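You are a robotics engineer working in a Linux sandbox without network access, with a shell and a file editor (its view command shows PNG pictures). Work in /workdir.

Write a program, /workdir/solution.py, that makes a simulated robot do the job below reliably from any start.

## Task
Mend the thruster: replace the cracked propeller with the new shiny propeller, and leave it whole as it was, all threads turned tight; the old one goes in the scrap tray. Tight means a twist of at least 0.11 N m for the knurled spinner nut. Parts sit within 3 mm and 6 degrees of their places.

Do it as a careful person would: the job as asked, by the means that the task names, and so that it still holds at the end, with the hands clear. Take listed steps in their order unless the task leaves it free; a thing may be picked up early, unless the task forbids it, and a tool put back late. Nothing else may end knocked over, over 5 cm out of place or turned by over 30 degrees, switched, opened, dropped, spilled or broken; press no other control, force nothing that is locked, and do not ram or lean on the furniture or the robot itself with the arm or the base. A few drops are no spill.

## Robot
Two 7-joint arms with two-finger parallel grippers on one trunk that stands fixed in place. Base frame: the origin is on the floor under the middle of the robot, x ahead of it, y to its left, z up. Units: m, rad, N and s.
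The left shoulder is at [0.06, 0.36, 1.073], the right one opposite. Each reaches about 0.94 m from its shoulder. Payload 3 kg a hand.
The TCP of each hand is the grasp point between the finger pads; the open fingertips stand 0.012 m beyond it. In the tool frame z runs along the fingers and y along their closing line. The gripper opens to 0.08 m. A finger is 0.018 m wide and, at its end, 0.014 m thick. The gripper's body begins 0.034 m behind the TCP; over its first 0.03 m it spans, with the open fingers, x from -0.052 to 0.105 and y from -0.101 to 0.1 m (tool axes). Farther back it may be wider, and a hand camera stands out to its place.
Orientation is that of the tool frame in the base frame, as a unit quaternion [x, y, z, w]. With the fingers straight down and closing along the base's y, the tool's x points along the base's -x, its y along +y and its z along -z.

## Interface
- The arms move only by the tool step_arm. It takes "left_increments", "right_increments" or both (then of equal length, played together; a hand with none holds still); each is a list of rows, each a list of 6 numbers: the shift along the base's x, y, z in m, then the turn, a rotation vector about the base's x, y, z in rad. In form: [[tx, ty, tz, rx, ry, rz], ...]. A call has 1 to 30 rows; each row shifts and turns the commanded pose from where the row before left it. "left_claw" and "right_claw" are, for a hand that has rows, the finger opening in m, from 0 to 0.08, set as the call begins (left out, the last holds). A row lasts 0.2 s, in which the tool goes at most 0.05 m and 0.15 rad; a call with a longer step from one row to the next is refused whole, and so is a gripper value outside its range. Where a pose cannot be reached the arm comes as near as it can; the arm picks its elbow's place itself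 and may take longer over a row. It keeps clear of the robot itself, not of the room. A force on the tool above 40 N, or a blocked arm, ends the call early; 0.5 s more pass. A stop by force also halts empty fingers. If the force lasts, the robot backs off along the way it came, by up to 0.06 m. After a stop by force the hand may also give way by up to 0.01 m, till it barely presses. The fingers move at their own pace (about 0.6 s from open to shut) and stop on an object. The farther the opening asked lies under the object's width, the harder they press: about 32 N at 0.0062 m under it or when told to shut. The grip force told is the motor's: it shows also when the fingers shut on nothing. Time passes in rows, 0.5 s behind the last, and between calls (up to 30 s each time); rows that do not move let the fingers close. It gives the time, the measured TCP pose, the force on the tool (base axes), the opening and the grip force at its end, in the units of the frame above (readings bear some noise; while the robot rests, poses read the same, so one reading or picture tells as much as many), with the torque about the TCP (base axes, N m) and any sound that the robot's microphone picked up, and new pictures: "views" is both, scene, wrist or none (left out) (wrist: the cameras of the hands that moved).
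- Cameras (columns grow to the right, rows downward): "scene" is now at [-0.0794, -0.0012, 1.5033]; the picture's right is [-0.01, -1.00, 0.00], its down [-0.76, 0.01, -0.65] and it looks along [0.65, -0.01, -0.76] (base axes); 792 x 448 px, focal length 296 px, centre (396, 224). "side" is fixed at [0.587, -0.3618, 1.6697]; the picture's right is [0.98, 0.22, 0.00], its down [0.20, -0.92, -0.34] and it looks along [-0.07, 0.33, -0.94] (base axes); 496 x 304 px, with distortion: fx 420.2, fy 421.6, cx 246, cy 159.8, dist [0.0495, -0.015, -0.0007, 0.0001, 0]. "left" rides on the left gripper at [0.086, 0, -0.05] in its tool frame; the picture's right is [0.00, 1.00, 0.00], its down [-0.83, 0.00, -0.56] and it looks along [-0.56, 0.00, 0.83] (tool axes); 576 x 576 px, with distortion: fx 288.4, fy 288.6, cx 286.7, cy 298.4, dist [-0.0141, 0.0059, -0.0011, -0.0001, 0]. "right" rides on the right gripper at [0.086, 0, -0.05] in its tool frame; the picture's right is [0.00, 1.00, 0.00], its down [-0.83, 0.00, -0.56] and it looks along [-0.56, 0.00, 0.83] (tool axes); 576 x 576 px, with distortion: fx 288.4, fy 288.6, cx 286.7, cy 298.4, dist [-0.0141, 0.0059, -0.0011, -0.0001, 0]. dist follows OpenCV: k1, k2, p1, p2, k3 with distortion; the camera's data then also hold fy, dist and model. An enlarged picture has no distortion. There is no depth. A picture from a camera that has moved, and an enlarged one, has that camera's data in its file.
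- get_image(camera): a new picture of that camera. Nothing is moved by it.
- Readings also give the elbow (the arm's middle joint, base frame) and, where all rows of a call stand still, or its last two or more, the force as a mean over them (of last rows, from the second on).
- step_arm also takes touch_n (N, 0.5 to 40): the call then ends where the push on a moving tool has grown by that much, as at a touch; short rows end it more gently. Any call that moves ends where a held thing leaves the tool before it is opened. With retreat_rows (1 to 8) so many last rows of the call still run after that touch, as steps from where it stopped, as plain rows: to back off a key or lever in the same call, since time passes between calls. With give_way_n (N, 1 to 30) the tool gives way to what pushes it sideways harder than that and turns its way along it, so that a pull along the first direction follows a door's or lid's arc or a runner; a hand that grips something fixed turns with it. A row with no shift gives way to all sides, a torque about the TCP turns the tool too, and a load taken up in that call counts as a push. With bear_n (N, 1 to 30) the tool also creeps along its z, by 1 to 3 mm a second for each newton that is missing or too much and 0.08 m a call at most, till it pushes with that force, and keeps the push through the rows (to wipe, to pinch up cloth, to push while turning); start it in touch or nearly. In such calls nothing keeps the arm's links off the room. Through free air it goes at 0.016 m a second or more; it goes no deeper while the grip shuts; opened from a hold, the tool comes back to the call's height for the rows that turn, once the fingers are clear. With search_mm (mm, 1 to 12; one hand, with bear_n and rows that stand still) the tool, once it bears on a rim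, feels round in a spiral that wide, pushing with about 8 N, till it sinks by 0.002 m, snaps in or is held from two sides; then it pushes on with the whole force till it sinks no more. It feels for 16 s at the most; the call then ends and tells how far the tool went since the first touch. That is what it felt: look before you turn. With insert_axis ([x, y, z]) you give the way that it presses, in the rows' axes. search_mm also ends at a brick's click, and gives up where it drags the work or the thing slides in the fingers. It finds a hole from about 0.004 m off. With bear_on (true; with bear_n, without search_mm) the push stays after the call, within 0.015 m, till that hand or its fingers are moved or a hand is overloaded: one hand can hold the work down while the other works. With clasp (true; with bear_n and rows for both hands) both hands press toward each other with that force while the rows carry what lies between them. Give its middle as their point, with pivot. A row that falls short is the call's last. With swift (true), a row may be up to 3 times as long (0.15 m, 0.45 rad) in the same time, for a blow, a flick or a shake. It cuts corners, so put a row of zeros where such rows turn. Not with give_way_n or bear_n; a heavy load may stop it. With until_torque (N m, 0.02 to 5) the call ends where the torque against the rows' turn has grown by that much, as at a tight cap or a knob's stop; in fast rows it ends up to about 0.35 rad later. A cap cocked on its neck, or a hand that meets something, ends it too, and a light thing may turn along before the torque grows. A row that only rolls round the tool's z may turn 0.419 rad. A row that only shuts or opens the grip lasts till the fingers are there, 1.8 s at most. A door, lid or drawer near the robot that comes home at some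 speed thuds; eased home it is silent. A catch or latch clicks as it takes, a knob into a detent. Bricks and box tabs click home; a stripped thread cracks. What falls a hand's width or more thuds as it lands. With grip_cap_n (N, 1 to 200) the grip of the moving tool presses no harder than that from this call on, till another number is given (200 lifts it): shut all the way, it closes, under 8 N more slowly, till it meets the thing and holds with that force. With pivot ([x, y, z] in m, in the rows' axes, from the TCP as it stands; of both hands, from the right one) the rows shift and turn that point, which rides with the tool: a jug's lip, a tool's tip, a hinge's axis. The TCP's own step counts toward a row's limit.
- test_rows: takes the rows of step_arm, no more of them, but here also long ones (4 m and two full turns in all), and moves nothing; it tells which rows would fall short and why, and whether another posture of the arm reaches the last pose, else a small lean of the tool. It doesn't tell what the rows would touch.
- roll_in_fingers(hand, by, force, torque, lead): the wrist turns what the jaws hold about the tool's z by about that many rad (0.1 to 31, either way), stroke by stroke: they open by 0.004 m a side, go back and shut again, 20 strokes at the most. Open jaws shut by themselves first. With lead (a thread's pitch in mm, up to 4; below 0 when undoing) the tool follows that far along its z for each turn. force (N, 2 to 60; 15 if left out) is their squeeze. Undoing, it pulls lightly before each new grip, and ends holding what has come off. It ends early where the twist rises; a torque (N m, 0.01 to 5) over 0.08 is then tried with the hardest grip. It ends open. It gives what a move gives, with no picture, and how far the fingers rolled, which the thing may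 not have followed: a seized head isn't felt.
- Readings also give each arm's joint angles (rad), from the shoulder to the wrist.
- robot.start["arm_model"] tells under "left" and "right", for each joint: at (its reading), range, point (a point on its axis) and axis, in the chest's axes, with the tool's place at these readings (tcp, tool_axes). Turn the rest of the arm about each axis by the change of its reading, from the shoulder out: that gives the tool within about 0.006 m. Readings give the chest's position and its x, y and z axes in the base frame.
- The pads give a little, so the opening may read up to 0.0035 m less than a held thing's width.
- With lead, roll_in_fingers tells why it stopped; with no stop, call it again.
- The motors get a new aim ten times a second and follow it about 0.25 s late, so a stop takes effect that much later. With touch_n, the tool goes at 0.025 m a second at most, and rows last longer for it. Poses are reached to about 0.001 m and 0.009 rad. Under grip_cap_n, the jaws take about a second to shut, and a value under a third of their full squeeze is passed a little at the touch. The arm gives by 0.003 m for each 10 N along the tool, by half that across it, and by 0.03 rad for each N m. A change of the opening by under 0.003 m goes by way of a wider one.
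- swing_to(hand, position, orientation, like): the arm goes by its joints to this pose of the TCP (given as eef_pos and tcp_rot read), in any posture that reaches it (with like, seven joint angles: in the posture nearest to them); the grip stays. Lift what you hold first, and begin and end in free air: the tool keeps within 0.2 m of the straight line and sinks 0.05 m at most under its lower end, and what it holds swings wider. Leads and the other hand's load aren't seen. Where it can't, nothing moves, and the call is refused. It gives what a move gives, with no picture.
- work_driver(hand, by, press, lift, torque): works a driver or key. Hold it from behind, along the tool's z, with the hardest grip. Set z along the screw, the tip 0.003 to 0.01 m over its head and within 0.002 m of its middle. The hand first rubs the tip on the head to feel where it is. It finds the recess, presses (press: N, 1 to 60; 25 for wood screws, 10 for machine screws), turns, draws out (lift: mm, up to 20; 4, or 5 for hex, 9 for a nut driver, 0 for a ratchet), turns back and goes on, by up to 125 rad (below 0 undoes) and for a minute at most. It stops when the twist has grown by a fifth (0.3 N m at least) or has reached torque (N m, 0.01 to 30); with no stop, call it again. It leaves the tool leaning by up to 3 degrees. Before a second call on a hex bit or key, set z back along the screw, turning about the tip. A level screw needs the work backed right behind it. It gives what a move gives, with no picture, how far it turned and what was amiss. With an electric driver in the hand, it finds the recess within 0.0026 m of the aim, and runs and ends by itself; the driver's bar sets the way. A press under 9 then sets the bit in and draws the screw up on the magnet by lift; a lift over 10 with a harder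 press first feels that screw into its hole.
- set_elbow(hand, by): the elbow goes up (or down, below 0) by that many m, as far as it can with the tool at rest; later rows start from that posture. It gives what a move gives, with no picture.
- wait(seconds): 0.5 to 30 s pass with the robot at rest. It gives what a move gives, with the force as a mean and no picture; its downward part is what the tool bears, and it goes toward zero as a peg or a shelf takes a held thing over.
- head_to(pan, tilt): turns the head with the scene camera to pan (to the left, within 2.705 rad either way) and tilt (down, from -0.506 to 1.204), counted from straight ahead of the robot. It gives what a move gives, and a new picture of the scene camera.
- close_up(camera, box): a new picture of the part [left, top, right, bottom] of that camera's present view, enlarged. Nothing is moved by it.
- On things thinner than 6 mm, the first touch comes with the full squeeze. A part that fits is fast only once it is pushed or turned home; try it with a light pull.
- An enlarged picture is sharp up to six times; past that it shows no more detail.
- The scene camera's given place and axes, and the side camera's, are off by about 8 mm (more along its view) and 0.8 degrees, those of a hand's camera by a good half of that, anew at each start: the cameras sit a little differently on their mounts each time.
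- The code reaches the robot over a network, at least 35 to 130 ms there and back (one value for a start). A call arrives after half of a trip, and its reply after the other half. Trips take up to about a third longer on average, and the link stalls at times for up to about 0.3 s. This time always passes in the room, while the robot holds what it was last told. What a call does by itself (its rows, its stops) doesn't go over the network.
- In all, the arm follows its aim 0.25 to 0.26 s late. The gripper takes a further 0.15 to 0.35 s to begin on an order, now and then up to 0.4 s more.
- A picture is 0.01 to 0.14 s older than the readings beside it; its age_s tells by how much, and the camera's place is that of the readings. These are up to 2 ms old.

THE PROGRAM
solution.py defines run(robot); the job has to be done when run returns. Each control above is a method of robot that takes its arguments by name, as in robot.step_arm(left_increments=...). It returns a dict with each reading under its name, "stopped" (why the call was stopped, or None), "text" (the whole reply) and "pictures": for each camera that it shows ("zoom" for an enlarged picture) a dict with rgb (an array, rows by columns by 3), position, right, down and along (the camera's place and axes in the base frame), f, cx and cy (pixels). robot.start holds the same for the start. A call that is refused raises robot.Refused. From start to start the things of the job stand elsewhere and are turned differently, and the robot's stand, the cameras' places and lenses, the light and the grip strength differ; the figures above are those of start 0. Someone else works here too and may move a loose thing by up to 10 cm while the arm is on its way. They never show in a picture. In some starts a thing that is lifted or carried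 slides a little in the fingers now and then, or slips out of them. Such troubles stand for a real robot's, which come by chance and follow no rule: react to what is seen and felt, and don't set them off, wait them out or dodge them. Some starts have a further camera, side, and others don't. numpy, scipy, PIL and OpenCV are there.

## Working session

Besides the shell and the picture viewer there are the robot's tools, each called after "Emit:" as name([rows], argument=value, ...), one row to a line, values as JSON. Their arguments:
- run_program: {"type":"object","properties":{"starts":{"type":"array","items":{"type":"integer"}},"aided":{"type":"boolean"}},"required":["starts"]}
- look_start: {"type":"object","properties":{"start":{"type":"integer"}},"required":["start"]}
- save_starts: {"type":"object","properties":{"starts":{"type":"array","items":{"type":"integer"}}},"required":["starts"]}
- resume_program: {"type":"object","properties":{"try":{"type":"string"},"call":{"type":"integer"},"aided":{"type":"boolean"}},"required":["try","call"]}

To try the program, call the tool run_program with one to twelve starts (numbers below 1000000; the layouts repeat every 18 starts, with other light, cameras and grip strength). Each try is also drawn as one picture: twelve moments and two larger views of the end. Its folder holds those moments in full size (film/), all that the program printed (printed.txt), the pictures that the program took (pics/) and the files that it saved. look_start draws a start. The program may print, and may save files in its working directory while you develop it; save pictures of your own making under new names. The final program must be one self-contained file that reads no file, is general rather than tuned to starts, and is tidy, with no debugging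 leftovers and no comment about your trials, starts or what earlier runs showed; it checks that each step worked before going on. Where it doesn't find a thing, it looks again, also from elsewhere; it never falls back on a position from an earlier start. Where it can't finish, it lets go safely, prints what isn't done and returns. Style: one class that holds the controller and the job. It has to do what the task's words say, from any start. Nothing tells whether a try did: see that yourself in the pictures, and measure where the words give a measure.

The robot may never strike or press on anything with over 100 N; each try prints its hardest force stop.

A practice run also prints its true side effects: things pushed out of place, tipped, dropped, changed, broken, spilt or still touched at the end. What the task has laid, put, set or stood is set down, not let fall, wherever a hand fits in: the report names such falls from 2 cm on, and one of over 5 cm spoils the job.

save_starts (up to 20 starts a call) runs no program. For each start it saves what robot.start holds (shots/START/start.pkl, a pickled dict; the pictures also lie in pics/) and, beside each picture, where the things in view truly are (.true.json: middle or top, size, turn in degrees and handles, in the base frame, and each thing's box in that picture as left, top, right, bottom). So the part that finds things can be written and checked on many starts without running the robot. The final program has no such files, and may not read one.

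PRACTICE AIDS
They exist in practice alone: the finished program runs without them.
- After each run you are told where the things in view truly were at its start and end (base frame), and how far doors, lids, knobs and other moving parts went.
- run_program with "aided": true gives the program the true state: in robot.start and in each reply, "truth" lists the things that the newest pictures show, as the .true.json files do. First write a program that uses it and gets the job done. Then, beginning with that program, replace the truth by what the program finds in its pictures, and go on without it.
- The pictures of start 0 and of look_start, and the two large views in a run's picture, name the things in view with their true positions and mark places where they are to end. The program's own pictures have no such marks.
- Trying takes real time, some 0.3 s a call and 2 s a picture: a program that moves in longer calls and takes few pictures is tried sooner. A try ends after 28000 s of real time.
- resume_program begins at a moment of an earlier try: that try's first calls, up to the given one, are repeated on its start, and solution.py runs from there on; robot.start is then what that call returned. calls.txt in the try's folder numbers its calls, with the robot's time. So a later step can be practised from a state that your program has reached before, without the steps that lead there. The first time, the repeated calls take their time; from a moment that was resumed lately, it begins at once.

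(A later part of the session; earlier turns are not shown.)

```bash
cd /workdir; sed -n 860,1260p main.py; cat tmp/debug.py
```

```text
                    yield cost, position, yaw, lean, GRIP_WIDTH[name] + SLACK

    def rough_grips(self, name, pose):
        """Grips any way across the part, good enough to lift it out of a tight place."""
        points = self.points(name, pose)
        centre = self.grip_point(name, pose) if name == "guard" else self.bulk(name, pose)
        for yaw in np.arange(-TURN, TURN, TURN / 36):
            for lean in LEANS[1::2]:
                axes = self.attitude(yaw, lean)
                for higher in (0.0, 0.004):
                    position = self.grip_place(centre + UP * higher, axes)
                    x, y, z = ((points - position) @ axes).T
                    across = y[(abs(x) < 0.0105) & (z < FINGERTIP + 0.0015)]
                    if len(across) and np.ptp(across) < 0.07:
                        yield (ROUGH + 100 * np.ptp(across) + 2 * abs(lean) + 300 * higher,
                               position + axes[:, 1] * (across.max() + across.min()) / 2, yaw, lean,
                               np.ptp(across) + 0.01)

    def grips(self, name, pose):
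        """All grips on the part but those that have been tried in vain."""
        return [grip for grip in (*self.proper_grips(name, pose), *self.rough_grips(name, pose))
                if not any(self.apart(pose[0], place) < 0.004 and abs(grip[2] - yaw) < 0.35
                           and (grip[0] < ROUGH) == proper for place, yaw, proper in self.failed_grips)]

    def approach(self, name, position, yaw, lean, opening):
        """Bring the open fingers round the part; False if things are no longer where they were seen."""
        axes = self.attitude(yaw, lean)
        above = position - STAND_OFF * axes[:, 2]
        self.travel(above, yaw, lean, max(TRAVEL_HEIGHT, above[2] - self.table), opening)
        if self.notice_moves(name):
            return False
        for stage in (STAND_OFF, 0.0):
            target, pose = position - stage * axes[:, 2], self.poses[name]
            if self.move(target, pace=0.005, touch_n=6) and np.linalg.norm(self.aim - target) > 0.003:
                raise RuntimeError(f"the hand met something beside the {LABEL[name]}")
            self.pause(1.0)
            if not self.on_thruster(name, pose):
                score, seen = self.fit(name, [self.look_at(name, pose)], pose, (0.005, 0, 0, 0.1), 0.005)
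                if score < (0.25 if stage else 0.1) or score > GOOD_FIT and self.apart(seen[0], pose[0]) > 0.005:
                    return False
                if score > GOOD_FIT:
                    self.poses[name], position = seen, position + (seen[0] - pose[0]) * FLAT
        self.move(position, yaw, lean)
        self.settle()
        return True

    def loose_parts(self, *without):
        return [name for name in ("guard", "nut", "new")
                if name not in (self.held, *without) and not self.on_thruster(name, self.poses[name])]

    def in_the_way(self, name, grips, cost):
        """A loose part nearby without which there would be a much better grip, or None."""
        near = [other for other in self.loose_parts(name) if self.apart(self.poses[other][0], self.poses[name][0]) < 0.16]
        if near and self.best_hand_pose(grips, name, *near)[0] + 3 < cost:
            return min(near, key=lambda other: self.best_hand_pose(grips, name, other)[0])
        return None

    def pick(self, name, shifts=2):
        """Grip a part wherever it is, moving at most so many others out of the way; tells if the grip is proper."""
        for _ in range(6):
            pose = self.poses[name] if self.on_thruster(name, self.poses[name]) else self.find(name)
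            grips = self.grips(name, pose)
            cost, *hand_pose = self.best_hand_pose(grips, name)
            other = shifts and self.in_the_way(name, grips, cost)
            if other:
                shifts -= 1
                self.pick(other, shifts=0)
                self.set_aside()
                continue
            if not hand_pose:
                raise RuntimeError(f"there is no room for the hand at the {LABEL[name]}")
            self.failed_grips.append((pose[0], hand_pose[1], cost < ROUGH))
            if self.approach(name, *hand_pose):
                self.grasp(name, rough=cost > ROUGH)
                self.note_grip(self.poses[name], squared=cost < ROUGH)
                self.failed_grips.clear()
                return cost < ROUGH
            self.back_off()
            self.pause(2.0)
        raise RuntimeError(f"the {LABEL[name]} does not stay put")

    def note_grip(self, pose, squared=True):
        """Note the held part's pose in the tool frame; in a proper grip the pads have centred and squared it."""
        position, axes = self.tool()
        grip, turned = (self.grip_point(self.held, pose) - position) @ axes, axes.T @ pose[1]
        if squared:
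            axis = turned[:, 2] * [1, 0, 1] / np.linalg.norm(turned[::2, 2])
            grip, turned = grip * [1, 0, 1], self.rotation(np.cross(turned[:, 2], axis)) @ turned
        self.in_hand = grip - turned[:, 2] * GRIP_HEIGHT[self.held], turned

    def held_pose(self):
        position, axes = self.tool()
        return position + axes @ self.in_hand[0], axes @ self.in_hand[1]

    def check_grip(self):
        """Look how the held part sits now, since it may have slid."""
        self.pause(0.5)
        name, (position, axes) = self.held, self.held_pose()
        views = [self.look_at(name, (position, axes))]
        score, seen = max((self.fit(name, views, (position - UP * slide, axes), (0.0001, 0.004, 0.03, 0.1))
                           for slide in (0.0, 0.007)), key=lambda result: result[0])
        if score > GOOD_FIT:
            change = axes.T @ seen[1]
            if np.linalg.norm(seen[0] - position) < 0.003 and change[2, 2] > np.cos(0.06):
                seen = position, axes @ self.rotation(UP * self.heading(change[:, 0]))
            self.note_grip(seen, squared=abs(self.in_hand[1][1, 2]) < 0.01)
        return self.held_pose()

    def hang(self, lean):
        """How far the held part reaches under the TCP at this lean."""
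        axes = self.attitude(0.0, lean)
        return -self.points(self.held, (axes @ self.in_hand[0], axes @ self.in_hand[1]))[:, 2].min()

    def plan_placing(self, place, height, yaw=None):
        """Hand pose that stands the held part there as upright as it can, turned to yaw if one is given.

        A part that will still lie is turned so that the hand can come at its top end.
        """
        name, (offset, held_axes) = self.held, self.in_hand
        turns, unturned = np.arange(-36, 37) * TURN / 36, self.yaw
        if yaw is not None:
            turns, unturned = np.arange(-6, 7) * SYMMETRY[name], yaw - self.heading(FINGERS_DOWN @ held_axes[:, 0])
        level = np.arctan2(-held_axes[0, 2], -held_axes[2, 2])
        level = level if abs(level) > 0.04 else 0.0
        leans = np.r_[np.clip(level, LEANS[0], LEANS[-1]), LEANS]
        heights = [self.table + height + self.hang(lean) for lean in leans]
        obstacles, options, opening = self.obstacles(), [], self.held_width + SLACK
        for turn in turns:
            hand_yaw, cost = unturned + turn, 0.4 * (name == "guard") * abs(self.wrap(turn))
            if abs(level) > 0.9:
                again, toward = self.upright(place, 0.03)[0], hand_yaw + (level < 0) * TURN / 2
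                cost += min(3.0, *(self.strain(again, toward - whole, -0.8, opening, obstacles) for whole in (0, TURN)))
            for lean, tcp_height in zip(leans, heights):
                position = (place - self.attitude(hand_yaw, lean) @ offset) * FLAT + UP * tcp_height
                options.append((cost + 10 * abs(lean - level), position, hand_yaw, lean, opening))
        best = self.best_hand_pose(options)
        if best[0] == np.inf:
            raise RuntimeError(f"there is no room to put the {LABEL[name]} in place")
        return best[1:4]

    def carry(self, place, height, yaw=None):
        """Take the held part over everything to above this place; gives the hand pose that sets it there."""
        position, hand_yaw, lean = self.plan_placing(place, height, yaw)
        obstacles = self.obstacles()
        way = np.linspace(self.aim, position, 12)[:, None]
        hang = max(self.hang(between) for between in np.linspace(self.lean, lean, 5))
        below = obstacles[self.apart(obstacles, way).min(axis=0) < max(hang, RADIUS[self.held]) + 0.012]
        top = below[:, 2].max(initial=self.table) - self.table
        self.travel(position, hand_yaw, lean, top + hang + 0.014)
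        self.check_grip()
        return self.plan_placing(place, height, yaw)

    def set_down(self, place, height=0.0):
        """Carry the held part there, lower it till it touches and let go."""
        name = self.held
        position, yaw, lean = self.carry(place, height)
        if self.notice_moves():
            raise RuntimeError(f"things have been moved round the place for the {LABEL[name]}")
        self.go(position * FLAT + UP * self.aim[2], yaw, lean)
        self.move(position - UP * 0.025, pace=0.005, touch_n=3)
        if abs(self.aim[2] - position[2]) > 0.003:
            lowest = self.points(name, self.check_grip())[:, 2].min()
            if lowest > self.table + height + 0.01:
                self.table_top &= self.apart(self.cells, place) > 0.03
                raise RuntimeError(f"the {LABEL[name]} did not come down on its place")
        self.poses[name] = self.held_pose()
        self.release()
        self.back_off()

    def set_aside(self):
        self.set_down(self.free_spot(self.held))

    def fetch(self, name):
        """Take a part in hand along its axis; one that has tipped or is hard to get at is first stood elsewhere."""
        for _ in range(7):
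            if self.pick(name) and self.in_hand[1][2, 2] < -np.cos(0.08):
                return
            self.set_aside()
        raise RuntimeError(f"the {LABEL[name]} cannot be stood upright")

    def hold_over_shaft(self, name, height, yaw=None):
        """Hold the part straight above the shaft; gives the TCP's position with the part at this height."""
        position, hand_yaw, lean = self.carry(self.axis, height, yaw)
        if abs(lean) > 0.12:
            raise RuntimeError(f"the {LABEL[name]} has tilted in the fingers")
        self.go(position * FLAT + UP * self.aim[2], hand_yaw, lean)
        self.settle()
        return position

    def thread_on(self, name, height, yaw=None):
        """Lower the held part over the shaft's tip till it rests at this height."""
        for _ in range(3):
            position = self.hold_over_shaft(name, height, yaw)
            over_tip = position + UP * (SHAFT_TIP - height)
            self.go(over_tip + UP * 0.004, pace=0.01)
            self.settle()
            self.move(position - UP * 0.004, pace=0.003, touch_n=5)
            if self.aim[2] > position[2] + 0.002:
                self.step([np.zeros(6)] * 3, bear_n=8, search_mm=4)
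                self.take_pose_as_aim()
            pose = self.check_grip()
            if pose[0][2] < self.table + height + 0.002:
                return
            self.go(over_tip + UP * 0.01, pace=0.01)
        raise RuntimeError(f"the {LABEL[name]} does not go onto the shaft")

    # ------------------------------------------------------------------ the nut

    def regrip_nut(self, yaw, height):
        """Take a fresh grip on the nut, whose foot is so high over the table."""
        self.held = None
        self.set_fingers(GRIP_WIDTH["nut"] + SLACK)
        self.poses["nut"] = self.upright(self.axis, height)
        position = self.grip_place(self.grip_point("nut", self.poses["nut"]), FINGERS_DOWN)
        if np.linalg.norm(position - self.aim) > 0.004 or self.lean:
            self.move(position, lean=0.0, pace=0.01, touch_n=8)
        self.move(position, yaw, turn=0.4)
        self.settle()
        self.grasp("nut")
        self.note_grip(self.poses["nut"])
        self.feel_axis()

    def feel_axis(self):
        """Shut on the nut, the fingers are centred on the shaft along their closing line."""
        position, axes = self.tool()
        closing = axes[:, 1] * FLAT
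        self.axis = self.axis + 0.6 * closing * ((position + PAD_DEPTH * axes[:, 2] - self.axis) @ closing)

    def turn_nut(self, yaw, turn=0.3, **options):
        """Turn the gripped nut, following its thread; gives the stop and the height that it gained."""
        start = self.yaw
        stopped = self.move(self.aim + UP * THREAD_PITCH * (yaw - start) / TURN, yaw, turn=turn, **options)
        self.feel_axis()
        return stopped, THREAD_PITCH * (self.yaw - start) / TURN

    def unscrew_nut(self):
        """Undo the nut stroke by stroke, till a light pull lifts it."""
        low, high = self.yaw_range(self.axis)
        height = max(SEAT["nut"], self.poses["nut"][0][2] - self.table)
        self.travel(self.axis, opening=GRIP_WIDTH["nut"] + SLACK)
        for stroke in range(16):
            self.regrip_nut(low + 0.1 * (stroke % 2), height)
            _, gained = self.turn_nut(high)
            height = min(height + gained, SEAT["nut"] + THREAD_LENGTH)
            if height > SEAT["nut"] + THREAD_LENGTH / 2:
                self.note_grip(self.upright(self.axis, height))
                rest = self.aim
                if not self.move(rest + UP * 0.012, pace=0.0025, touch_n=5):
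                    return
                self.move(rest)
        raise RuntimeError("the nut does not come off")

    def screw_nut(self, height):
        """Run the nut down from this height over the table and tighten it."""
        low, high = self.yaw_range(self.axis)
        for _ in range(14):
            self.regrip_nut(high, height)
            stopped, gained = self.turn_nut(low, until_torque=0.1)
            height += gained
            if stopped or height < SEAT["nut"]:
                height = max(self.nut_height(), SEAT["nut"])
                if height < SEAT["nut"] + 0.0015 and self.tighten_nut(high):
                    return
        raise RuntimeError("the nut does not run down its thread")

    def nut_height(self):
        """How high over the table the nut's foot is seen on the shaft."""
        self.release()
        self.pause(0.5)
        pose = self.poses["nut"]
        score, seen = self.fit("nut", [self.look_at("nut", pose)], pose, (0.0002, 0.004, 0, 0))
        if score < GOOD_FIT - 0.1:
            self.poses["nut"] = self.upright(self.axis, 0.0)
            raise RuntimeError("the nut is not on the shaft")
        return seen[0][2] - self.table

    def tighten_nut(self, yaw):
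        """Turn on by small steps till the twist is felt over several of them."""
        self.regrip_nut(yaw, SEAT["nut"])
        twists = []
        for _ in range(36):
            self.turn_nut(self.yaw - 0.06)
            twists.append(self.read("moment")[2])
            if sum(twists[-5:]) / 5 > FIRM_TWIST:
                return True
        return np.mean(twists[-16:]) > TIGHT_TWIST

    # ------------------------------------------------------------------ the job

    def take_off(self, name):
        """Take a part off the thruster and stand it on the table."""
        if not self.on_thruster(name, self.poses[name]):
            self.find(name)
        if name == "nut" and self.on_thruster(name, self.poses[name]):
            self.unscrew_nut()
        else:
            self.pick(name)
        self.set_aside()

    def scrap_old_propeller(self):
        self.find("tray")
        if "new" not in self.first_yaw:
            self.travel(self.axis)
            self.pause(0.5)
            views = [self.look_at("old", self.poses["old"])]
            _, pose = max((self.fit("old", views, self.upright(self.axis, SEAT["old"], yaw), (0.0003, 0, 0, 0.3))
                           for yaw in np.arange(6) * TURN / 18), key=lambda result: result[0])
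            self.poses["old"], self.first_yaw["new"] = pose, self.heading(pose[1][:, 0])
        self.pick("old")
        self.set_down(self.poses["tray"][0], TRAY_FLOOR)
        if not self.is_scrapped():
            raise RuntimeError("the cracked propeller is not in the tray")

    def is_scrapped(self):
        tray, old = self.find("tray"), self.find("old")
        offset = (old[0] - tray[0]) @ tray[1]
        return abs(offset[:2]).max() < 0.025 and self.points("old", old)[:, 2].min() < self.table + 0.01

    def fit_new_propeller(self):
        self.fetch("new")
        self.thread_on("new", SEAT["new"], self.first_yaw["new"])
        off = self.heading(self.held_pose()[1][:, 0]) - self.first_yaw["new"]
        self.move(yaw=self.yaw - self.wrap(off, SYMMETRY["new"]))
        self.poses["new"] = self.held_pose()
        self.release()
        self.back_off()

    def refit_nut(self):
        if not self.on_thruster("nut", self.poses["nut"]):
            self.fetch("nut")
            self.thread_on("nut", SEAT["nut"] + THREAD_LENGTH)
            self.poses["nut"] = self.upright(self.axis, SEAT["nut"] + THREAD_LENGTH)
        self.screw_nut(self.poses["nut"][0][2] - self.table)
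        self.poses["nut"] = self.upright(self.axis, SEAT["nut"])
        self.release()
        self.back_off()

    def refit_guard(self):
        self.fetch("guard")
        position = self.hold_over_shaft("guard", SEAT["guard"], self.first_yaw["guard"])
        self.move(position - UP * 0.008, pace=0.004, touch_n=10)
        pose = self.check_grip()
        if pose[0][2] > self.table + SEAT["guard"] + 0.004:
            raise RuntimeError("the guard does not go onto its seat")
        self.poses["guard"] = pose
        self.release()
        self.back_off()
        if abs(self.feel_knob(12) - HEIGHT["guard"] - SEAT["guard"] - self.table) > 0.001:
            raise RuntimeError("the guard is not home")

    def let_go(self):
        """Stand whatever is held on the table, or else lower it where it is, and take the hand back."""
        for last_resort in (False, False, True):
            if self.held and not self.on_thruster(self.held, self.held_pose()):
                try:
                    if last_resort:
                        self.move(self.aim * FLAT + UP * self.table, pace=0.005, touch_n=3)
                    else:
                        self.set_aside()
                except (RuntimeError, self.robot.Refused) as trouble:
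                    print(f"Trouble while letting go: {trouble}")
        if self.held:
            self.poses[self.held] = self.held_pose()
            self.release()
        self.back_off()

    def attempt(self, step):
        for _ in range(8):
            try:
                step()
                return True
            except (RuntimeError, self.robot.Refused) as trouble:
                print(f"Trouble: {trouble}")
                if self.axis is None:
                    return False
                self.let_go()
        return False

    def run(self):
        steps = [
            ("find the thruster", self.survey),
            ("take off the guard", lambda: self.take_off("guard")),
            ("take off the nut", lambda: self.take_off("nut")),
            ("put the cracked propeller in the scrap tray", self.scrap_old_propeller),
            ("fit the new propeller", self.fit_new_propeller),
            ("screw the nut on tight", self.refit_nut),
            ("snap the guard back on", self.refit_guard),
            ("leave the cracked propeller in the tray", lambda: self.is_scrapped() or self.scrap_old_propeller()),
        ]
        for index, (_, step) in enumerate(steps):
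            if not self.attempt(step):
                print("Not done: " + "; ".join(words for words, _ in steps[index:]))
                break
        else:
            print("The thruster is mended.")
        if self.axis is not None:
            self.move(self.aim * FLAT + UP * (self.table + SURVEY_HEIGHT), opening=0.08)


def run(robot):
    ThrusterRepair(robot).run()


# ---- development wrapper ----
import pickle, time, traceback
_Base = ThrusterRepair
np.set_printoptions(suppress=True, linewidth=200)
class ThrusterRepair(_Base):
    def __init__(s, robot):
        s.f = open('log.txt', 'w'); s.T = {}; s.fits = []; s.nv = 0; s.depth = 0; s.views = []
        super().__init__(robot); s.truth(robot.start)
        s.rng = np.random.default_rng(int(np.asarray(robot.start['pictures']['scene']['rgb'], np.int64).sum())); s.drop_at = None; s.drops = 0
    def carry(s, *a):
        if s.rng.random() < DROP and s.drops < 4: s.drop_at = s.reading['time'] + s.rng.uniform(0.3, 3.5)
        try: return super().carry(*a)
        finally: s.drop_at = None
    def say(s, *a): print('%6.1f' % s.reading['time'], *a, file=s.f, flush=True)
    def truth(s, o):
        for t in o.get('truth', []):
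            if 'centre' in t:
                k = [n for w, n in (('shiny', 'new'), ('cracked', 'old'), ('nut', 'nut'), ('guard', 'guard'), ('tray', 'tray'), ('leaflet', 'leaflet')) if w in t['name']]
                if k: s.T[k[0]] = t
    def tr(s, name, pose):
        t = s.T.get(name)
        if not t or pose is None: return ''
        c = s.middle(name, pose); e = c - t['centre']
        if name in ('old', 'new'): e = e + _Base.rotation(UP * np.radians(t['yaw'])) @ [0.006, 0, 0]
        return 'err %s dyaw %.0f ttilt %s' % (np.round(e * 1000, 1), np.degrees(s.wrap(s.heading(pose[1][:, 0]) - np.radians(t['yaw']), SYMMETRY[name] or 1e-9)), t['tilt'])
    def ps(s, pose): return 'None' if not pose else '%s tilt %.0f yaw %.0f' % (np.round(pose[0], 4), np.degrees(s.tilt(pose)), np.degrees(s.heading(pose[1][:, 0])))
    def step(s, rows, opening=None, **o):
        if s.held and s.drop_at and s.reading['time'] + 0.2 * len(rows) + 0.5 > s.drop_at:
            k = int(np.clip((s.drop_at - s.reading['time']) / 0.2 - 1, 0, len(rows) - 1)); s.drop_at = None; s.drops += 1
            if k: super().step(rows[:k], opening, **o)
            s.say('DROP', s.held, s.read('eef_pos')); super().step(rows[k:], s.held_width + 0.008, **o); s.pause(0.5); super().step([[0, 0, 0.02, 0, 0, 0]]); rows, opening = [np.zeros(6)], 0.0
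        r = super().step(rows, opening, **o); s.truth(s.reading); t = s.reading['text'].split('\n')
        ex = [l[:60] for l in t if l.startswith('heard') or 'short' in l or 'search' in l or 'felt' in l or 'sank' in l]
        if 'search_mm' in o: ex = [l[:200] for l in t if not l.startswith(('left', 'right', 'chest', 'head ', 'time', 'truth'))][:3]
        d = np.sum(rows, 0)
        s.say(' m%d' % len(rows), s.read('eef_pos'), 'y%.0f' % np.degrees(s.heading(s.tool()[1][:, 1]) - TURN / 4), 'F', np.round(s.read('contact_force')).astype(int), 'M', s.read('moment')[2], 'w', s.read('gripper_width'), {k: v for k, v in o.items() if 'incr' not in k and 'claw' not in k} or '', (r or '')[r.find(':') + 2:][:48] if r else '', ex or '')
        return r
    def look(s, *a, **k):
        v = super().look(*a, **k); v['id'] = s.nv; s.nv += 1; s.views.append(v); return v
    def note(s, tag, name, views, r):
        s.say(tag, name, [v.get('id') for v in views], '%.2f' % r[0], s.ps(r[1]), s.tr(name, r[1]))
        s.fits.append((tag, name, [v.get('id') for v in views], r[0], r[1], s.mount.copy(), s.T.get(name)))
    def fit(s, name, views, *a, **k):
        r = super().fit(name, views, *a, **k)
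        if not s.depth: s.note('FIT', name, views, r)
        if k.get('calibrate'): s.say('MOUNT', np.round(s.mount * 1000, 1))
        return r
    def nested(s, fn, tag, name, views, *a):
        s.depth += 1; t = time.process_time(); r = fn(name, views, *a); s.depth -= 1
        s.note(tag + '(%.0fs)' % (time.process_time() - t), name, views, r); return r
    def notice_moves(s, *a):
        r = super().notice_moves(*a)
        if r: s.say('MOVED', {k: np.round(p[0], 3).tolist() for k, p in s.poses.items()})
        return r
    def approach(s, name, *a):
        s.say('APPROACH', name, 'tilt %.0f yaw %.0f lean %.0f open %.0f' % (np.degrees(s.tilt(s.poses[name])), np.degrees(a[1]), np.degrees(a[2]), 1000 * a[3]), 'proper' if s.failed_grips[-1][2] else 'ROUGH'); return super().approach(name, *a)
    def fit_upright(s, *a): return s.nested(super().fit_upright, 'UPR', *a)
    def fit_tipped(s, *a): return s.nested(super().fit_tipped, 'TIP', *a)
    def free_spot(s, name):
        p = super().free_spot(name); s.say('SPOT', name, np.round(p, 3)); return p
    def regrip_nut(s, yaw, h):
        super().regrip_nut(yaw, h); s.say('AXIS', np.round(s.axis[:2], 4), 'h %.4f' % h, s.T.get('nut', {}).get('centre', ''), s.T.get('nut', {}).get('yaw', ''))
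    def note_grip(s, pose, **k):
        super().note_grip(pose, **k)
        if s.held != 'nut' or not s.on_thruster('nut', pose): s.say('GRIP', s.held, np.round(s.in_hand[0] * 1000, 1), np.round(s.in_hand[1][:, 2], 2))
    def tighten_nut(s, yaw):
        s.tw = []; r = super().tighten_nut(yaw); s.say('TIGHT', r, ' '.join('%d' % (100 * t) for t in s.tw), 'grip', s.read('grasp_force')); return r
    def turn_nut(s, *a, **k):
        r = super().turn_nut(*a, **k)
        if hasattr(s, 'tw'): s.tw.append(s.read('moment')[2])
        return r
    def attempt(s, step):
        s.say('STEP', getattr(step, '__name__', ''), 'table', s.table, 'axis', s.axis)
        def w():
            try: step()
            except Exception as e: s.say('TROUBLE', e); raise
        r = super().attempt(w)
        return r and not (STOP_AFTER and step.__name__ == STOP_AFTER)
    def run(s):
        try: super().run()
        except Exception: print(traceback.format_exc()[-700:])
        V = [dict({k: x for k, x in v.items() if k not in ('rgb', 'masks')}, png=cv2.imencode('.png', v['rgb'])[1].tobytes()) for v in s.views]
        pickle.dump(dict(views=V, fits=s.fits, state={k: getattr(s, k) for k in ('first_yaw', 'yaw', 'table', 'axis', 'cells', 'table_top', 'failed_grips', 'leaflet', 'poses', 'mount', 'hand')}, T=s.T), open('dump.pkl', 'wb'))
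```

Emit:
run_program(starts=[18,23,25,26,27,29,30,32,35,36,37,38], aided=true)

```text
start 18: the program ran to its end; ended at 594 s after 412 calls; force stops 0; side effects: th duct on the floor; picture: runs/023_start18/film.png
truly, at the start (base frame, m): shiny propeller middle [0.722, -0.217, 0.753], turned 78.0 degrees; knurled spinner nut middle [0.636, 0.0, 0.825], turned -45.0 degrees; duct guard middle [0.636, 0.0, 0.823], turned -45.0 degrees; cracked propeller middle [0.641, -0.004, 0.801], turned -45.0 degrees; scrap tray top [0.462, 0.014, 0.744], turned -35.0 degrees; thruster leaflet middle [0.747, 0.131, 0.873], turned -43.0 degrees; scrap tray middle [0.462, 0.014, 0.752], turned -35.0 degrees
truly, at the end (base frame, m): shiny propeller middle [0.722, -0.217, 0.753], turned 78.0 degrees; knurled spinner nut middle [0.636, 0.0, 0.825], turned -45.0 degrees; duct guard middle [-1.09, -0.635, 0.041], turned -32.0 degrees; cracked propeller middle [0.641, -0.004, 0.801], turned -45.0 degrees; scrap tray top [0.462, 0.014, 0.744], turned -35.0 degrees; thruster leaflet middle [0.747, 0.131, 0.873], turned -43.0 degrees; scrap tray middle [0.462, 0.014, 0.752], turned -35.0 degrees
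Trouble: the guard slipped out of the fingers
Trouble: the guard is nowhere to be seen
Trouble: the guard is nowhere to be seen
Trouble: the guard is nowhere to be seen
Trouble: the guard is nowhere to be seen
Trouble: the guard is nowhere to be seen
Trouble: the guard is nowhere to be seen
Trouble: the guard is nowhere to be seen
Not done: take off the guard; take off the nut; put the cracked propeller in the scrap tray; fit the new propeller; screw the nut on tight; snap the guard back on; leave the cracked propeller in the tray

start 23: the program ran to its end; ended at 705 s after 543 calls; force stops 0; side effects: none; picture: runs/023_start23/film.png
truly, at the start (base frame, m): shiny propeller middle [0.636, -0.273, 0.753], turned -148.0 degrees; knurled spinner nut middle [0.566, -0.071, 0.825], turned -45.0 degrees; duct guard middle [0.566, -0.071, 0.823], turned -45.0 degrees; cracked propeller middle [0.57, -0.075, 0.801], turned -45.0 degrees; scrap tray top [0.415, -0.046, 0.744], turned -16.0 degrees; thruster leaflet middle [0.68, 0.063, 0.873], turned -46.0 degrees; scrap tray middle [0.415, -0.046, 0.752], turned -16.0 degrees
truly, at the end (base frame, m): shiny propeller middle [0.57, -0.074, 0.801], turned -43.0 degrees; knurled spinner nut middle [0.566, -0.071, 0.825], turned -30.0 degrees; duct guard middle [0.566, -0.071, 0.823], turned -44.0 degrees; cracked propeller middle [0.419, -0.049, 0.757], turned -41.0 degrees; scrap tray top [0.415, -0.045, 0.744], turned -16.0 degrees; scrap tray middle [0.415, -0.045, 0.752], turned -16.0 degrees; thruster leaflet middle [0.68, 0.063, 0.873], turned -46.0 degrees
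Trouble: the nut slipped out of the fingers
Trouble: the nut slipped out of the fingers
Trouble: the cracked propeller slipped out of the fingers
Trouble: the nut slipped out of the fingers
The thruster is mended.

start 25: the program ran to its end; ended at 584 s after 413 calls; force stops 0; side effects: th duct on the floor; picture: runs/023_start25/film.png
truly, at the start (base frame, m): shiny propeller middle [0.714, -0.106, 0.753], turned 92.0 degrees; knurled spinner nut middle [0.636, 0.0, 0.825], turned -45.0 degrees; duct guard middle [0.636, 0.0, 0.823], turned -45.0 degrees; cracked propeller middle [0.641, -0.004, 0.801], turned -45.0 degrees; scrap tray top [0.5, 0.082, 0.744], turned -23.0 degrees; thruster leaflet middle [0.739, 0.138, 0.873], turned -43.0 degrees; scrap tray middle [0.5, 0.082, 0.752], turned -23.0 degrees
truly, at the end (base frame, m): shiny propeller middle [0.714, -0.106, 0.753], turned 92.0 degrees; knurled spinner nut middle [0.636, 0.0, 0.825], turned -45.0 degrees; duct guard middle [-0.138, -0.615, 0.042], turned -54.0 degrees; cracked propeller middle [0.641, -0.004, 0.801], turned -45.0 degrees; scrap tray top [0.5, 0.082, 0.744], turned -23.0 degrees; thruster leaflet middle [0.739, 0.138, 0.873], turned -43.0 degrees; scrap tray middle [0.5, 0.082, 0.752], turned -23.0 degrees
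Trouble: the guard slipped out of the fingers
Trouble: the guard is nowhere to be seen
Trouble: the guard is nowhere to be seen
Trouble: the guard is nowhere to be seen
Trouble: the guard is nowhere to be seen
Trouble: the guard is nowhere to be seen
Trouble: the guard is nowhere to be seen
Trouble: the guard is nowhere to be seen
Not done: take off the guard; take off the nut; put the cracked propeller in the scrap tray; fit the new propeller; screw the nut on tight; snap the guard back on; leave the cracked propeller in the tray

start 26: the program ran to its end; ended at 239 s after 151 calls; force stops 0; side effects: none; picture: runs/023_start26/film.png
truly, at the start (base frame, m): shiny propeller middle [0.742, -0.184, 0.753], turned 114.0 degrees; knurled spinner nut middle [0.601, -0.035, 0.825], turned -45.0 degrees; duct guard middle [0.601, -0.035, 0.823], turned -45.0 degrees; cracked propeller middle [0.605, -0.039, 0.801], turned -45.0 degrees; scrap tray top [0.464, 0.023, 0.744], turned -51.0 degrees; thruster leaflet middle [0.726, 0.078, 0.873], turned -46.0 degrees; scrap tray middle [0.464, 0.023, 0.752], turned -51.0 degrees
truly, at the end (base frame, m): shiny propeller middle [0.742, -0.184, 0.753], turned 114.0 degrees; knurled spinner nut middle [0.601, -0.035, 0.825], turned -45.0 degrees; duct guard middle [0.628, -0.031, 0.826], turned -44.0 degrees; cracked propeller middle [0.605, -0.04, 0.801], turned -46.0 degrees; scrap tray top [0.464, 0.023, 0.744], turned -51.0 degrees; thruster leaflet middle [0.726, 0.078, 0.873], turned -46.0 degrees; scrap tray middle [0.464, 0.023, 0.752], turned -51.0 degrees
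Trouble: the guard slipped out of the fingers
Trouble: there is no room for the hand at the guard
Trouble: there is no room for the hand at the guard
Trouble: there is no room for the hand at the guard
Trouble: there is no room for the hand at the guard
Trouble: there is no room for the hand at the guard
Trouble: there is no room for the hand at the guard
Trouble: there is no room for the hand at the guard
Not done: take off the guard; take off the nut; put the cracked propeller in the scrap tray; fit the new propeller; screw the nut on tight; snap the guard back on; leave the cracked propeller in the tray

start 27: the program ran to its end; ended at 902 s after 641 calls; force stops 0; side effects: th new on the floor; picture: runs/023_start27/film.png
truly, at the start (base frame, m): shiny propeller middle [0.705, 0.436, 0.753], turned -95.0 degrees; knurled spinner nut middle [0.55, 0.45, 0.825], turned 0.0 degrees; duct guard middle [0.55, 0.45, 0.823], turned 0.0 degrees; cracked propeller middle [0.556, 0.45, 0.801], turned 0.0 degrees; scrap tray top [0.395, 0.379, 0.744], turned 17.0 degrees; thruster leaflet middle [0.523, 0.62, 0.873], turned 2.0 degrees; scrap tray middle [0.395, 0.379, 0.752], turned 17.0 degrees
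truly, at the end (base frame, m): shiny propeller middle [-0.264, -0.809, 0.012], turned -36.0 degrees; knurled spinner nut middle [0.756, 0.372, 0.751], turned -80.0 degrees; duct guard middle [0.629, 0.338, 0.782], turned 0.0 degrees; cracked propeller middle [0.401, 0.378, 0.757], turned -12.0 degrees; scrap tray top [0.395, 0.379, 0.744], turned 17.0 degrees; thruster leaflet middle [0.523, 0.62, 0.873], turned 2.0 degrees
Trouble: the nut slipped out of the fingers
Trouble: the cracked propeller slipped out of the fingers
Trouble: the new propeller slipped out of the fingers
Trouble: the new propeller slipped out of the fingers
Trouble: the new propeller is nowhere to be seen
Trouble: the new propeller is nowhere to be seen
Trouble: the new propeller is nowhere to be seen
Trouble: the new propeller is nowhere to be seen
Trouble: the new propeller is nowhere to be seen
Trouble: the new propeller is nowhere to be seen
Not done: fit the new propeller; screw the nut on tight; snap the guard back on; leave the cracked propeller in the tray

start 29: the program ran to its end; ended at 696 s after 537 calls; force stops 0; side effects: none; picture: runs/023_start29/film.png
truly, at the start (base frame, m): shiny propeller middle [0.557, -0.105, 0.753], turned 168.0 degrees; knurled spinner nut middle [0.636, 0.0, 0.825], turned -45.0 degrees; duct guard middle [0.636, 0.0, 0.823], turned -45.0 degrees; cracked propeller middle [0.641, -0.004, 0.801], turned -45.0 degrees; scrap tray top [0.477, 0.02, 0.744], turned -38.0 degrees; scrap tray middle [0.477, 0.02, 0.752], turned -38.0 degrees; thruster leaflet middle [0.761, 0.121, 0.873], turned -45.0 degrees
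truly, at the end (base frame, m): shiny propeller middle [0.631, -0.002, 0.801], turned -164.0 degrees; knurled spinner nut middle [0.636, 0.0, 0.825], turned -99.0 degrees; duct guard middle [0.636, 0.0, 0.823], turned -44.0 degrees; cracked propeller middle [0.482, 0.018, 0.757], turned -26.0 degrees; scrap tray top [0.477, 0.02, 0.744], turned -38.0 degrees; scrap tray middle [0.477, 0.02, 0.752], turned -38.0 degrees; thruster leaflet middle [0.761, 0.121, 0.873], turned -45.0 degrees
Trouble: the nut slipped out of the fingers
Trouble: the cracked propeller slipped out of the fingers
Trouble: the guard slipped out of the fingers
The thruster is mended.

start 30: the program ran to its end; ended at 574 s after 417 calls; force stops 0; side effects: none; picture: runs/023_start30/film.png
truly, at the start (base frame, m): shiny propeller middle [0.631, -0.134, 0.753], turned -126.0 degrees; knurled spinner nut middle [0.636, 0.0, 0.825], turned -45.0 degrees; duct guard middle [0.636, 0.0, 0.823], turned -45.0 degrees; cracked propeller middle [0.641, -0.004, 0.801], turned -45.0 degrees; scrap tray top [0.465, 0.065, 0.744], turned -30.0 degrees; thruster leaflet middle [0.776, 0.099, 0.873], turned -47.0 degrees; scrap tray middle [0.465, 0.065, 0.752], turned -30.0 degrees
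truly, at the end (base frame, m): shiny propeller middle [0.631, -0.002, 0.801], turned -167.0 degrees; knurled spinner nut middle [0.636, 0.0, 0.825], turned -95.0 degrees; duct guard middle [0.636, 0.0, 0.823], turned -45.0 degrees; cracked propeller middle [0.47, 0.06, 0.757], turned -45.0 degrees; scrap tray top [0.466, 0.065, 0.744], turned -30.0 degrees; scrap tray middle [0.466, 0.065, 0.752], turned -30.0 degrees; thruster leaflet middle [0.776, 0.099, 0.873], turned -47.0 degrees
Trouble: the guard slipped out of the fingers
Trouble: the guard slipped out of the fingers
The thruster is mended.

start 32: the program ran to its end; ended at 867 s after 655 calls; force stops 0; side effects: none; picture: runs/023_start32/film.png
truly, at the start (base frame, m): shiny propeller middle [0.702, -0.117, 0.753], turned -85.0 degrees; knurled spinner nut middle [0.672, 0.035, 0.825], turned -45.0 degrees; duct guard middle [0.672, 0.035, 0.823], turned -45.0 degrees; cracked propeller middle [0.676, 0.031, 0.801], turned -45.0 degrees; scrap tray top [0.523, 0.083, 0.744], turned -12.0 degrees; scrap tray middle [0.523, 0.083, 0.752], turned -12.0 degrees; thruster leaflet middle [0.779, 0.168, 0.873], turned -42.0 degrees
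truly, at the end (base frame, m): shiny propeller middle [0.666, 0.034, 0.801], turned -166.0 degrees; knurled spinner nut middle [0.672, 0.035, 0.825], turned 123.0 degrees; duct guard middle [0.672, 0.035, 0.823], turned -46.0 degrees; cracked propeller middle [0.514, 0.086, 0.757], turned -43.0 degrees; scrap tray top [0.509, 0.089, 0.744], turned -4.0 degrees; scrap tray middle [0.509, 0.089, 0.752], turned -4.0 degrees; thruster leaflet middle [0.779, 0.168, 0.873], turned -42.0 degrees
Trouble: the nut slipped out of the fingers
Trouble: the cracked propeller slipped out of the fingers
Trouble: the hand met something beside the cracked propeller
Trouble: the hand met something beside the cracked propeller
Trouble: the cracked propeller slipped out of the fingers
Trouble: the cracked propeller is not in the tray
Trouble: the new propeller slipped out of the fingers
The thruster is mended.

start 35: the program ran to its end; ended at 548 s after 450 calls; force stops 0; side effects: th nut on the floor; picture: runs/023_start35/film.png
truly, at the start (base frame, m): shiny propeller middle [0.583, -0.143, 0.753], turned 15.0 degrees; knurled spinner nut middle [0.636, 0.0, 0.825], turned -45.0 degrees; duct guard middle [0.636, 0.0, 0.823], turned -45.0 degrees; cracked propeller middle [0.641, -0.004, 0.801], turned -45.0 degrees; scrap tray top [0.478, 0.064, 0.744], turned -33.0 degrees; thruster leaflet middle [0.79, 0.097, 0.873], turned -46.0 degrees; scrap tray middle [0.478, 0.064, 0.752], turned -33.0 degrees
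truly, at the end (base frame, m): shiny propeller middle [0.641, -0.004, 0.801], turned -46.0 degrees; knurled spinner nut middle [0.132, -0.298, 0.011], turned -104.0 degrees; duct guard middle [0.71, -0.129, 0.782], turned -45.0 degrees; cracked propeller middle [0.482, 0.06, 0.757], turned -45.0 degrees; scrap tray top [0.479, 0.064, 0.744], turned -33.0 degrees; scrap tray middle [0.479, 0.064, 0.752], turned -33.0 degrees; thruster leaflet middle [0.79, 0.097, 0.873], turned -46.0 degrees
Trouble: the nut slipped out of the fingers
Trouble: the nut is nowhere to be seen
Trouble: the nut is nowhere to be seen
Trouble: the nut is nowhere to be seen
Trouble: the nut is nowhere to be seen
Trouble: the nut is nowhere to be seen
Trouble: the nut is nowhere to be seen
Trouble: the nut is nowhere to be seen
Not done: screw the nut on tight; snap the guard back on; leave the cracked propeller in the tray

start 36: the program ran to its end; ended at 787 s after 609 calls; force stops 0; side effects: none; picture: runs/023_start36/film.png
truly, at the start (base frame, m): shiny propeller middle [0.722, -0.217, 0.753], turned 78.0 degrees; knurled spinner nut middle [0.636, 0.0, 0.825], turned -45.0 degrees; duct guard middle [0.636, 0.0, 0.823], turned -45.0 degrees; cracked propeller middle [0.641, -0.004, 0.801], turned -45.0 degrees; scrap tray top [0.462, 0.014, 0.744], turned -35.0 degrees; thruster leaflet middle [0.747, 0.131, 0.873], turned -43.0 degrees; scrap tray middle [0.462, 0.014, 0.752], turned -35.0 degrees
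truly, at the end (base frame, m): shiny propeller middle [0.637, 0.006, 0.801], turned 82.0 degrees; knurled spinner nut middle [0.636, 0.0, 0.825], turned -172.0 degrees; duct guard middle [0.636, 0.0, 0.823], turned -42.0 degrees; cracked propeller middle [0.467, 0.011, 0.757], turned -39.0 degrees; scrap tray top [0.462, 0.015, 0.744], turned -35.0 degrees; scrap tray middle [0.462, 0.015, 0.752], turned -35.0 degrees; thruster leaflet middle [0.747, 0.131, 0.873], turned -43.0 degrees
Trouble: the nut slipped out of the fingers
Trouble: the nut slipped out of the fingers
Trouble: the nut slipped out of the fingers
Trouble: the new propeller slipped out of the fingers
The thruster is mended.

start 37: the program ran to its end; ended at 542 s after 444 calls; force stops 0; side effects: th nut on the floor; picture: runs/023_start37/film.png
truly, at the start (base frame, m): shiny propeller middle [0.716, -0.241, 0.753], turned 150.0 degrees; knurled spinner nut middle [0.566, -0.071, 0.825], turned -45.0 degrees; duct guard middle [0.566, -0.071, 0.823], turned -45.0 degrees; cracked propeller middle [0.57, -0.075, 0.801], turned -45.0 degrees; scrap tray top [0.421, -0.027, 0.744], turned -16.0 degrees; thruster leaflet middle [0.679, 0.068, 0.873], turned -46.0 degrees; scrap tray middle [0.421, -0.027, 0.752], turned -16.0 degrees
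truly, at the end (base frame, m): shiny propeller middle [0.716, -0.241, 0.753], turned 150.0 degrees; knurled spinner nut middle [-0.188, -0.621, 0.011], turned -73.0 degrees; duct guard middle [0.578, -0.213, 0.782], turned -40.0 degrees; cracked propeller middle [0.57, -0.075, 0.801], turned -45.0 degrees; scrap tray top [0.421, -0.027, 0.744], turned -16.0 degrees; scrap tray middle [0.421, -0.027, 0.752], turned -16.0 degrees; thruster leaflet middle [0.679, 0.068, 0.873], turned -46.0 degrees
Trouble: the guard slipped out of the fingers
Trouble: the guard slipped out of the fingers
Trouble: the guard slipped out of the fingers
Trouble: the nut slipped out of the fingers
Trouble: the nut is nowhere to be seen
Trouble: the nut is nowhere to be seen
Trouble: the nut is nowhere to be seen
Trouble: the nut is nowhere to be seen
Trouble: the nut is nowhere to be seen
Trouble: the nut is nowhere to be seen
Trouble: the nut is nowhere to be seen
Not done: take off the nut; put the cracked propeller in the scrap tray; fit the new propeller; screw the nut on tight; snap the guard back on; leave the cracked propeller in the tray

start 38: the program ran to its end; ended at 532 s after 397 calls; force stops 0; side effects: none; picture: runs/023_start38/film.png
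truly, at the start (base frame, m): shiny propeller middle [0.713, -0.246, 0.753], turned 89.0 degrees; knurled spinner nut middle [0.672, -0.035, 0.825], turned -45.0 degrees; duct guard middle [0.672, -0.035, 0.823], turned -45.0 degrees; cracked propeller middle [0.676, -0.039, 0.801], turned -45.0 degrees; scrap tray top [0.525, 0.059, 0.744], turned -53.0 degrees; scrap tray middle [0.525, 0.059, 0.752], turned -53.0 degrees; thruster leaflet middle [0.803, 0.078, 0.873], turned -46.0 degrees
truly, at the end (base frame, m): shiny propeller middle [0.673, -0.03, 0.801], turned 76.0 degrees; knurled spinner nut middle [0.672, -0.035, 0.825], turned -151.0 degrees; duct guard middle [0.672, -0.035, 0.823], turned -45.0 degrees; cracked propeller middle [0.501, 0.051, 0.757], turned -164.0 degrees; scrap tray top [0.517, 0.065, 0.744], turned -54.0 degrees; scrap tray middle [0.517, 0.065, 0.752], turned -54.0 degrees; thruster leaflet middle [0.803, 0.078, 0.873], turned -46.0 degrees
Trouble: the cracked propeller slipped out of the fingers
The thruster is mended.
```

```bash
cd /workdir; cat tmp/tl.sh; grep -v " m[0-9]" runs/023_start26/log.txt | tail -32 | cut -c1-170; for s in 18 25 27 35 37; do echo == $s; grep -n -A7 DROP runs/023_start$s/log.txt | tail -8 | cut -c1-190; done
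```

```text
#!/bin/bash
# tl.sh run pattern n : condensed log from the last DROP before the first match
f=/workdir/runs/$1/log.txt
n=$(grep -n -m1 -E "$2" $f | cut -d: -f1)
k=$(head -$n $f | grep -n -E "DROP|slipped" | tail -${4:-2} | head -1 | cut -d: -f1)
tail -n +$k $f | grep -v " m[0-9]" | sed -E 's/ +/ /g' | cut -c1-135 | head -${3:-12}
  93.0 TIP(5s) guard [16, 17] 0.63 [ 0.6242 -0.0312  0.8174] tilt 156 yaw 40 err [-20.7  -3.5 -47.5] dyaw -6 ttilt 24
  93.0 TROUBLE there is no room for the hand at the guard
 105.0 UPR(0s) guard [18, 19] 0.23 [ 0.6184 -0.0301  0.7765] tilt 10 yaw 2 err [-14.5  -4.8  -7.7] dyaw -44 ttilt 24
 105.0 TIP(5s) guard [18, 19] 0.64 [ 0.6242 -0.0315  0.8174] tilt 156 yaw 40 err [-20.7  -3.7 -47.4] dyaw -6 ttilt 24
 116.1 UPR(0s) guard [20, 21] 0.24 [ 0.6188 -0.0297  0.7763] tilt 11 yaw 3 err [-14.5  -4.6  -7.9] dyaw -43 ttilt 24
 116.1 TIP(5s) guard [20, 21] 0.64 [ 0.6245 -0.0313  0.8168] tilt 156 yaw 40 err [-20.3  -3.2 -48.2] dyaw -6 ttilt 24
 116.1 TROUBLE there is no room for the hand at the guard
 128.3 UPR(0s) guard [22, 23] 0.22 [ 0.619  -0.0285  0.7773] tilt 14 yaw 26 err [-14.6  -6.   -7.4] dyaw -20 ttilt 24
 128.3 TIP(5s) guard [22, 23] 0.62 [ 0.6244 -0.0313  0.8172] tilt 156 yaw -6 err [-20.3  -3.5 -47.8] dyaw 38 ttilt 24
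 138.9 UPR(0s) guard [24, 25] 0.23 [ 0.6192 -0.0298  0.7756] tilt 11 yaw 4 err [-14.5  -4.7  -8.7] dyaw -42 ttilt 24
 138.9 TIP(5s) guard [24, 25] 0.64 [ 0.6244 -0.0315  0.817 ] tilt 156 yaw 40 err [-20.4  -3.6 -47.9] dyaw -6 ttilt 24
 138.9 TROUBLE there is no room for the hand at the guard
 151.3 UPR(0s) guard [26, 27] 0.24 [ 0.617  -0.0303  0.7745] tilt 7 yaw 69 err [-13.5  -3.8  -9.3] dyaw 23 ttilt 24
 151.3 TIP(5s) guard [26, 27] 0.63 [ 0.6243 -0.0314  0.8169] tilt 156 yaw 40 err [-20.5  -3.6 -48. ] dyaw -6 ttilt 24
 162.1 UPR(0s) guard [28, 29] 0.23 [ 0.6189 -0.0283  0.7776] tilt 14 yaw 26 err [-14.7  -6.1  -7.2] dyaw -20 ttilt 24
 162.1 TIP(5s) guard [28, 29] 0.64 [ 0.6243 -0.0311  0.8169] tilt 156 yaw 40 err [-20.4  -3.6 -48. ] dyaw -6 ttilt 24
 162.1 TROUBLE there is no room for the hand at the guard
 174.0 UPR(0s) guard [30, 31] 0.24 [ 0.6184 -0.0288  0.7773] tilt 13 yaw 26 err [-14.7  -5.8  -7.3] dyaw -20 ttilt 24
 174.0 TIP(5s) guard [30, 31] 0.64 [ 0.6244 -0.0313  0.8169] tilt 156 yaw 39 err [-20.4  -3.6 -48. ] dyaw -7 ttilt 24
 184.9 UPR(0s) guard [32, 33] 0.22 [ 0.6165 -0.0301  0.7737] tilt 7 yaw 69 err [-13.5  -3.6 -10.1] dyaw 23 ttilt 24
 184.9 TIP(5s) guard [32, 33] 0.62 [ 0.6242 -0.0312  0.8161] tilt 157 yaw 40 err [-20.4  -3.3 -48.9] dyaw -6 ttilt 24
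 184.9 TROUBLE there is no room for the hand at the guard
 196.7 UPR(0s) guard [34, 35] 0.23 [ 0.6171 -0.03    0.7744] tilt 7 yaw 68 err [-13.6  -3.7  -9.5] dyaw 22 ttilt 24
 196.7 TIP(5s) guard [34, 35] 0.64 [ 0.6245 -0.0311  0.8168] tilt 156 yaw 38 err [-20.2  -3.3 -48.1] dyaw -8 ttilt 24
 207.6 UPR(0s) guard [36, 37] 0.24 [ 0.6189 -0.0285  0.7778] tilt 14 yaw 27 err [-14.7  -6.1  -6.9] dyaw -19 ttilt 24
 207.6 TIP(5s) guard [36, 37] 0.64 [ 0.6243 -0.0314  0.8171] tilt 156 yaw 40 err [-20.5  -3.6 -47.8] dyaw -6 ttilt 24
 207.6 TROUBLE there is no room for the hand at the guard
 219.4 UPR(0s) guard [38, 39] 0.24 [ 0.6187 -0.0284  0.7777] tilt 14 yaw 26 err [-14.9  -6.1  -7. ] dyaw -20 ttilt 24
 219.4 TIP(5s) guard [38, 39] 0.64 [ 0.6242 -0.0314  0.8171] tilt 156 yaw 40 err [-20.5  -3.4 -47.8] dyaw -6 ttilt 24
 230.5 UPR(0s) guard [40, 41] 0.23 [ 0.6188 -0.0286  0.7781] tilt 14 yaw 26 err [-14.7  -6.   -6.6] dyaw -20 ttilt 24
 230.5 TIP(5s) guard [40, 41] 0.63 [ 0.6243 -0.0315  0.8172] tilt 156 yaw 173 err [-20.5  -3.2 -47.7] dyaw 37 ttilt 24
 230.5 TROUBLE there is no room for the hand at the guard
== 18
54:  51.1 DROP guard [ 0.6349 -0.0324  0.9302]
55-  55.9  m1 [ 0.6273 -0.1341  0.9503] y-240 F [1 0 0] M 0.01 w 0.0   
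56-  58.5 TROUBLE the guard slipped out of the fingers
57-  59.5  m2 [ 0.6266 -0.1345  0.9851] y-240 F [0 0 0] M 0.02 w 0.0   
58-  60.5  m2 [ 0.6276 -0.1366  0.9078] y-240 F [0 0 1] M 0.0 w 0.0801   
59-  64.1  m9 [ 0.6278 -0.1347  0.9081] y51 F [ 0 -1  0] M 0.04 w 0.0801   
60-  65.2 UPR(0s) guard [10, 11] 0.00 [ 0.6274 -0.1342  0.7405] tilt 0 yaw 0 err [1717.4  500.8  742. ] dyaw 32 ttilt 91
61-  65.2 TIP(1s) guard [10, 11] 0.00 [ 0.6274 -0.1342  0.7405] tilt 0 yaw 0 err [1717.4  500.8  742. ] dyaw 32 ttilt 91
== 25
56:  48.2 DROP guard [0.6374 0.0006 0.9311]
57-  52.8  m1 [ 0.5122 -0.0542  0.95  ] y-240 F [0 0 0] M 0.01 w 0.0   
58-  55.4 TROUBLE the guard slipped out of the fingers
59-  56.4  m2 [ 0.5135 -0.0538  0.9843] y-240 F [ 0  0 -1] M 0.01 w 0.0   
60-  57.8  m2 [ 0.5111 -0.0515  0.9085] y-240 F [0 1 0] M -0.01 w 0.0803   
61-  61.4  m9 [ 0.5132 -0.0541  0.9088] y51 F [0 0 2] M 0.02 w 0.0803   
62-  62.4 UPR(0s) guard [10, 11] 0.00 [ 0.5122 -0.0542  0.7402] tilt 0 yaw 0 err [650.2 560.8 740.7] dyaw -36 ttilt 0
63-  62.4 TIP(1s) guard [10, 11] 0.00 [ 0.5122 -0.0542  0.7402] tilt 0 yaw 0 err [650.2 560.8 740.7] dyaw -36 ttilt 0
== 27
293: 421.9 DROP new [0.5262 0.4236 0.8789]
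294- 427.6  m1 [0.514  0.3371 0.8993] y-94 F [0 0 0] M 0.0 w 0.0   
295- 430.3 TROUBLE the new propeller slipped out of the fingers
296- 431.3  m2 [0.5125 0.31   0.923 ] y-94 F [-1 -1  0] M 0.01 w 0.0   
297- 433.4  m7 [0.5144 0.3394 0.8911] y-95 F [-1  1  0] M 0.01 w 0.0799   
298- 437.2  m9 [0.5139 0.3388 0.8913] y-26 F [0 0 0] M 0.04 w 0.0799   
299- 438.4 UPR(0s) new [56, 57] 0.00 [0.5141 0.3384 0.7402] tilt 0 yaw 0 err [ 783.  1143.9  741.2] dyaw 36 ttilt 124
300- 438.4 TIP(0s) new [56, 57] 0.00 [0.5141 0.3384 0.7402] tilt 0 yaw 0 err [ 783.  1143.9  741.2] dyaw 36 ttilt 124
== 35
240: 290.3 DROP nut [ 0.6059 -0.0159  0.8506]
241- 294.5  m1 [0.636  0.0008 0.8705] y80 F [ 0 -1 -1] M 0.01 w 0.0   
242- 297.0 TROUBLE the nut slipped out of the fingers
243- 297.9  m2 [0.6357 0.0005 0.9057] y80 F [0 0 1] M 0.02 w 0.0   
244- 299.2  m1 [0.6359 0.0005 0.8912] y80 F [ 0 -1  0] M -0.05 w 0.0795   
245- 302.7  m9 [0.6358 0.0005 0.8917] y11 F [0 0 0] M 0.0 w 0.0795   
246- 303.7 UPR(0s) nut [36, 37] 0.00 [0.636  0.0008 0.7405] tilt 0 yaw 0 err [504.  298.8 740.5] dyaw 0 ttilt 0
247- 303.7 TIP(0s) nut [36, 37] 0.00 [0.636  0.0008 0.7405] tilt 0 yaw 0 err [504.  298.8 740.5] dyaw 0 ttilt 0
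== 37
208: 281.9 DROP nut [ 0.5365 -0.0926  0.8523]
209- 287.7  m1 [ 0.4581 -0.1534  0.8712] y-267 F [-1  1  1] M 0.03 w 0.0001   
210- 290.2 TROUBLE the nut slipped out of the fingers
211- 291.3  m2 [ 0.4586 -0.1537  0.9072] y-267 F [-1  0  0] M -0.02 w 0.0001   
212- 292.6  m1 [ 0.4586 -0.1538  0.891 ] y-267 F [0 0 0] M 0.02 w 0.0794   
213- 296.1  m9 [ 0.4592 -0.1533  0.891 ] y24 F [-1  0  0] M 0.03 w 0.0794   
214- 297.1 UPR(0s) nut [37, 38] 0.00 [ 0.4581 -0.1534  0.7406] tilt 0 yaw 0 err [646.1 467.6 740.6] dyaw -0 ttilt 0
215- 297.1 TIP(0s) nut [37, 38] 0.00 [ 0.4581 -0.1534  0.7406] tilt 0 yaw 0 err [646.1 467.6 740.6] dyaw -0 ttilt 0
```

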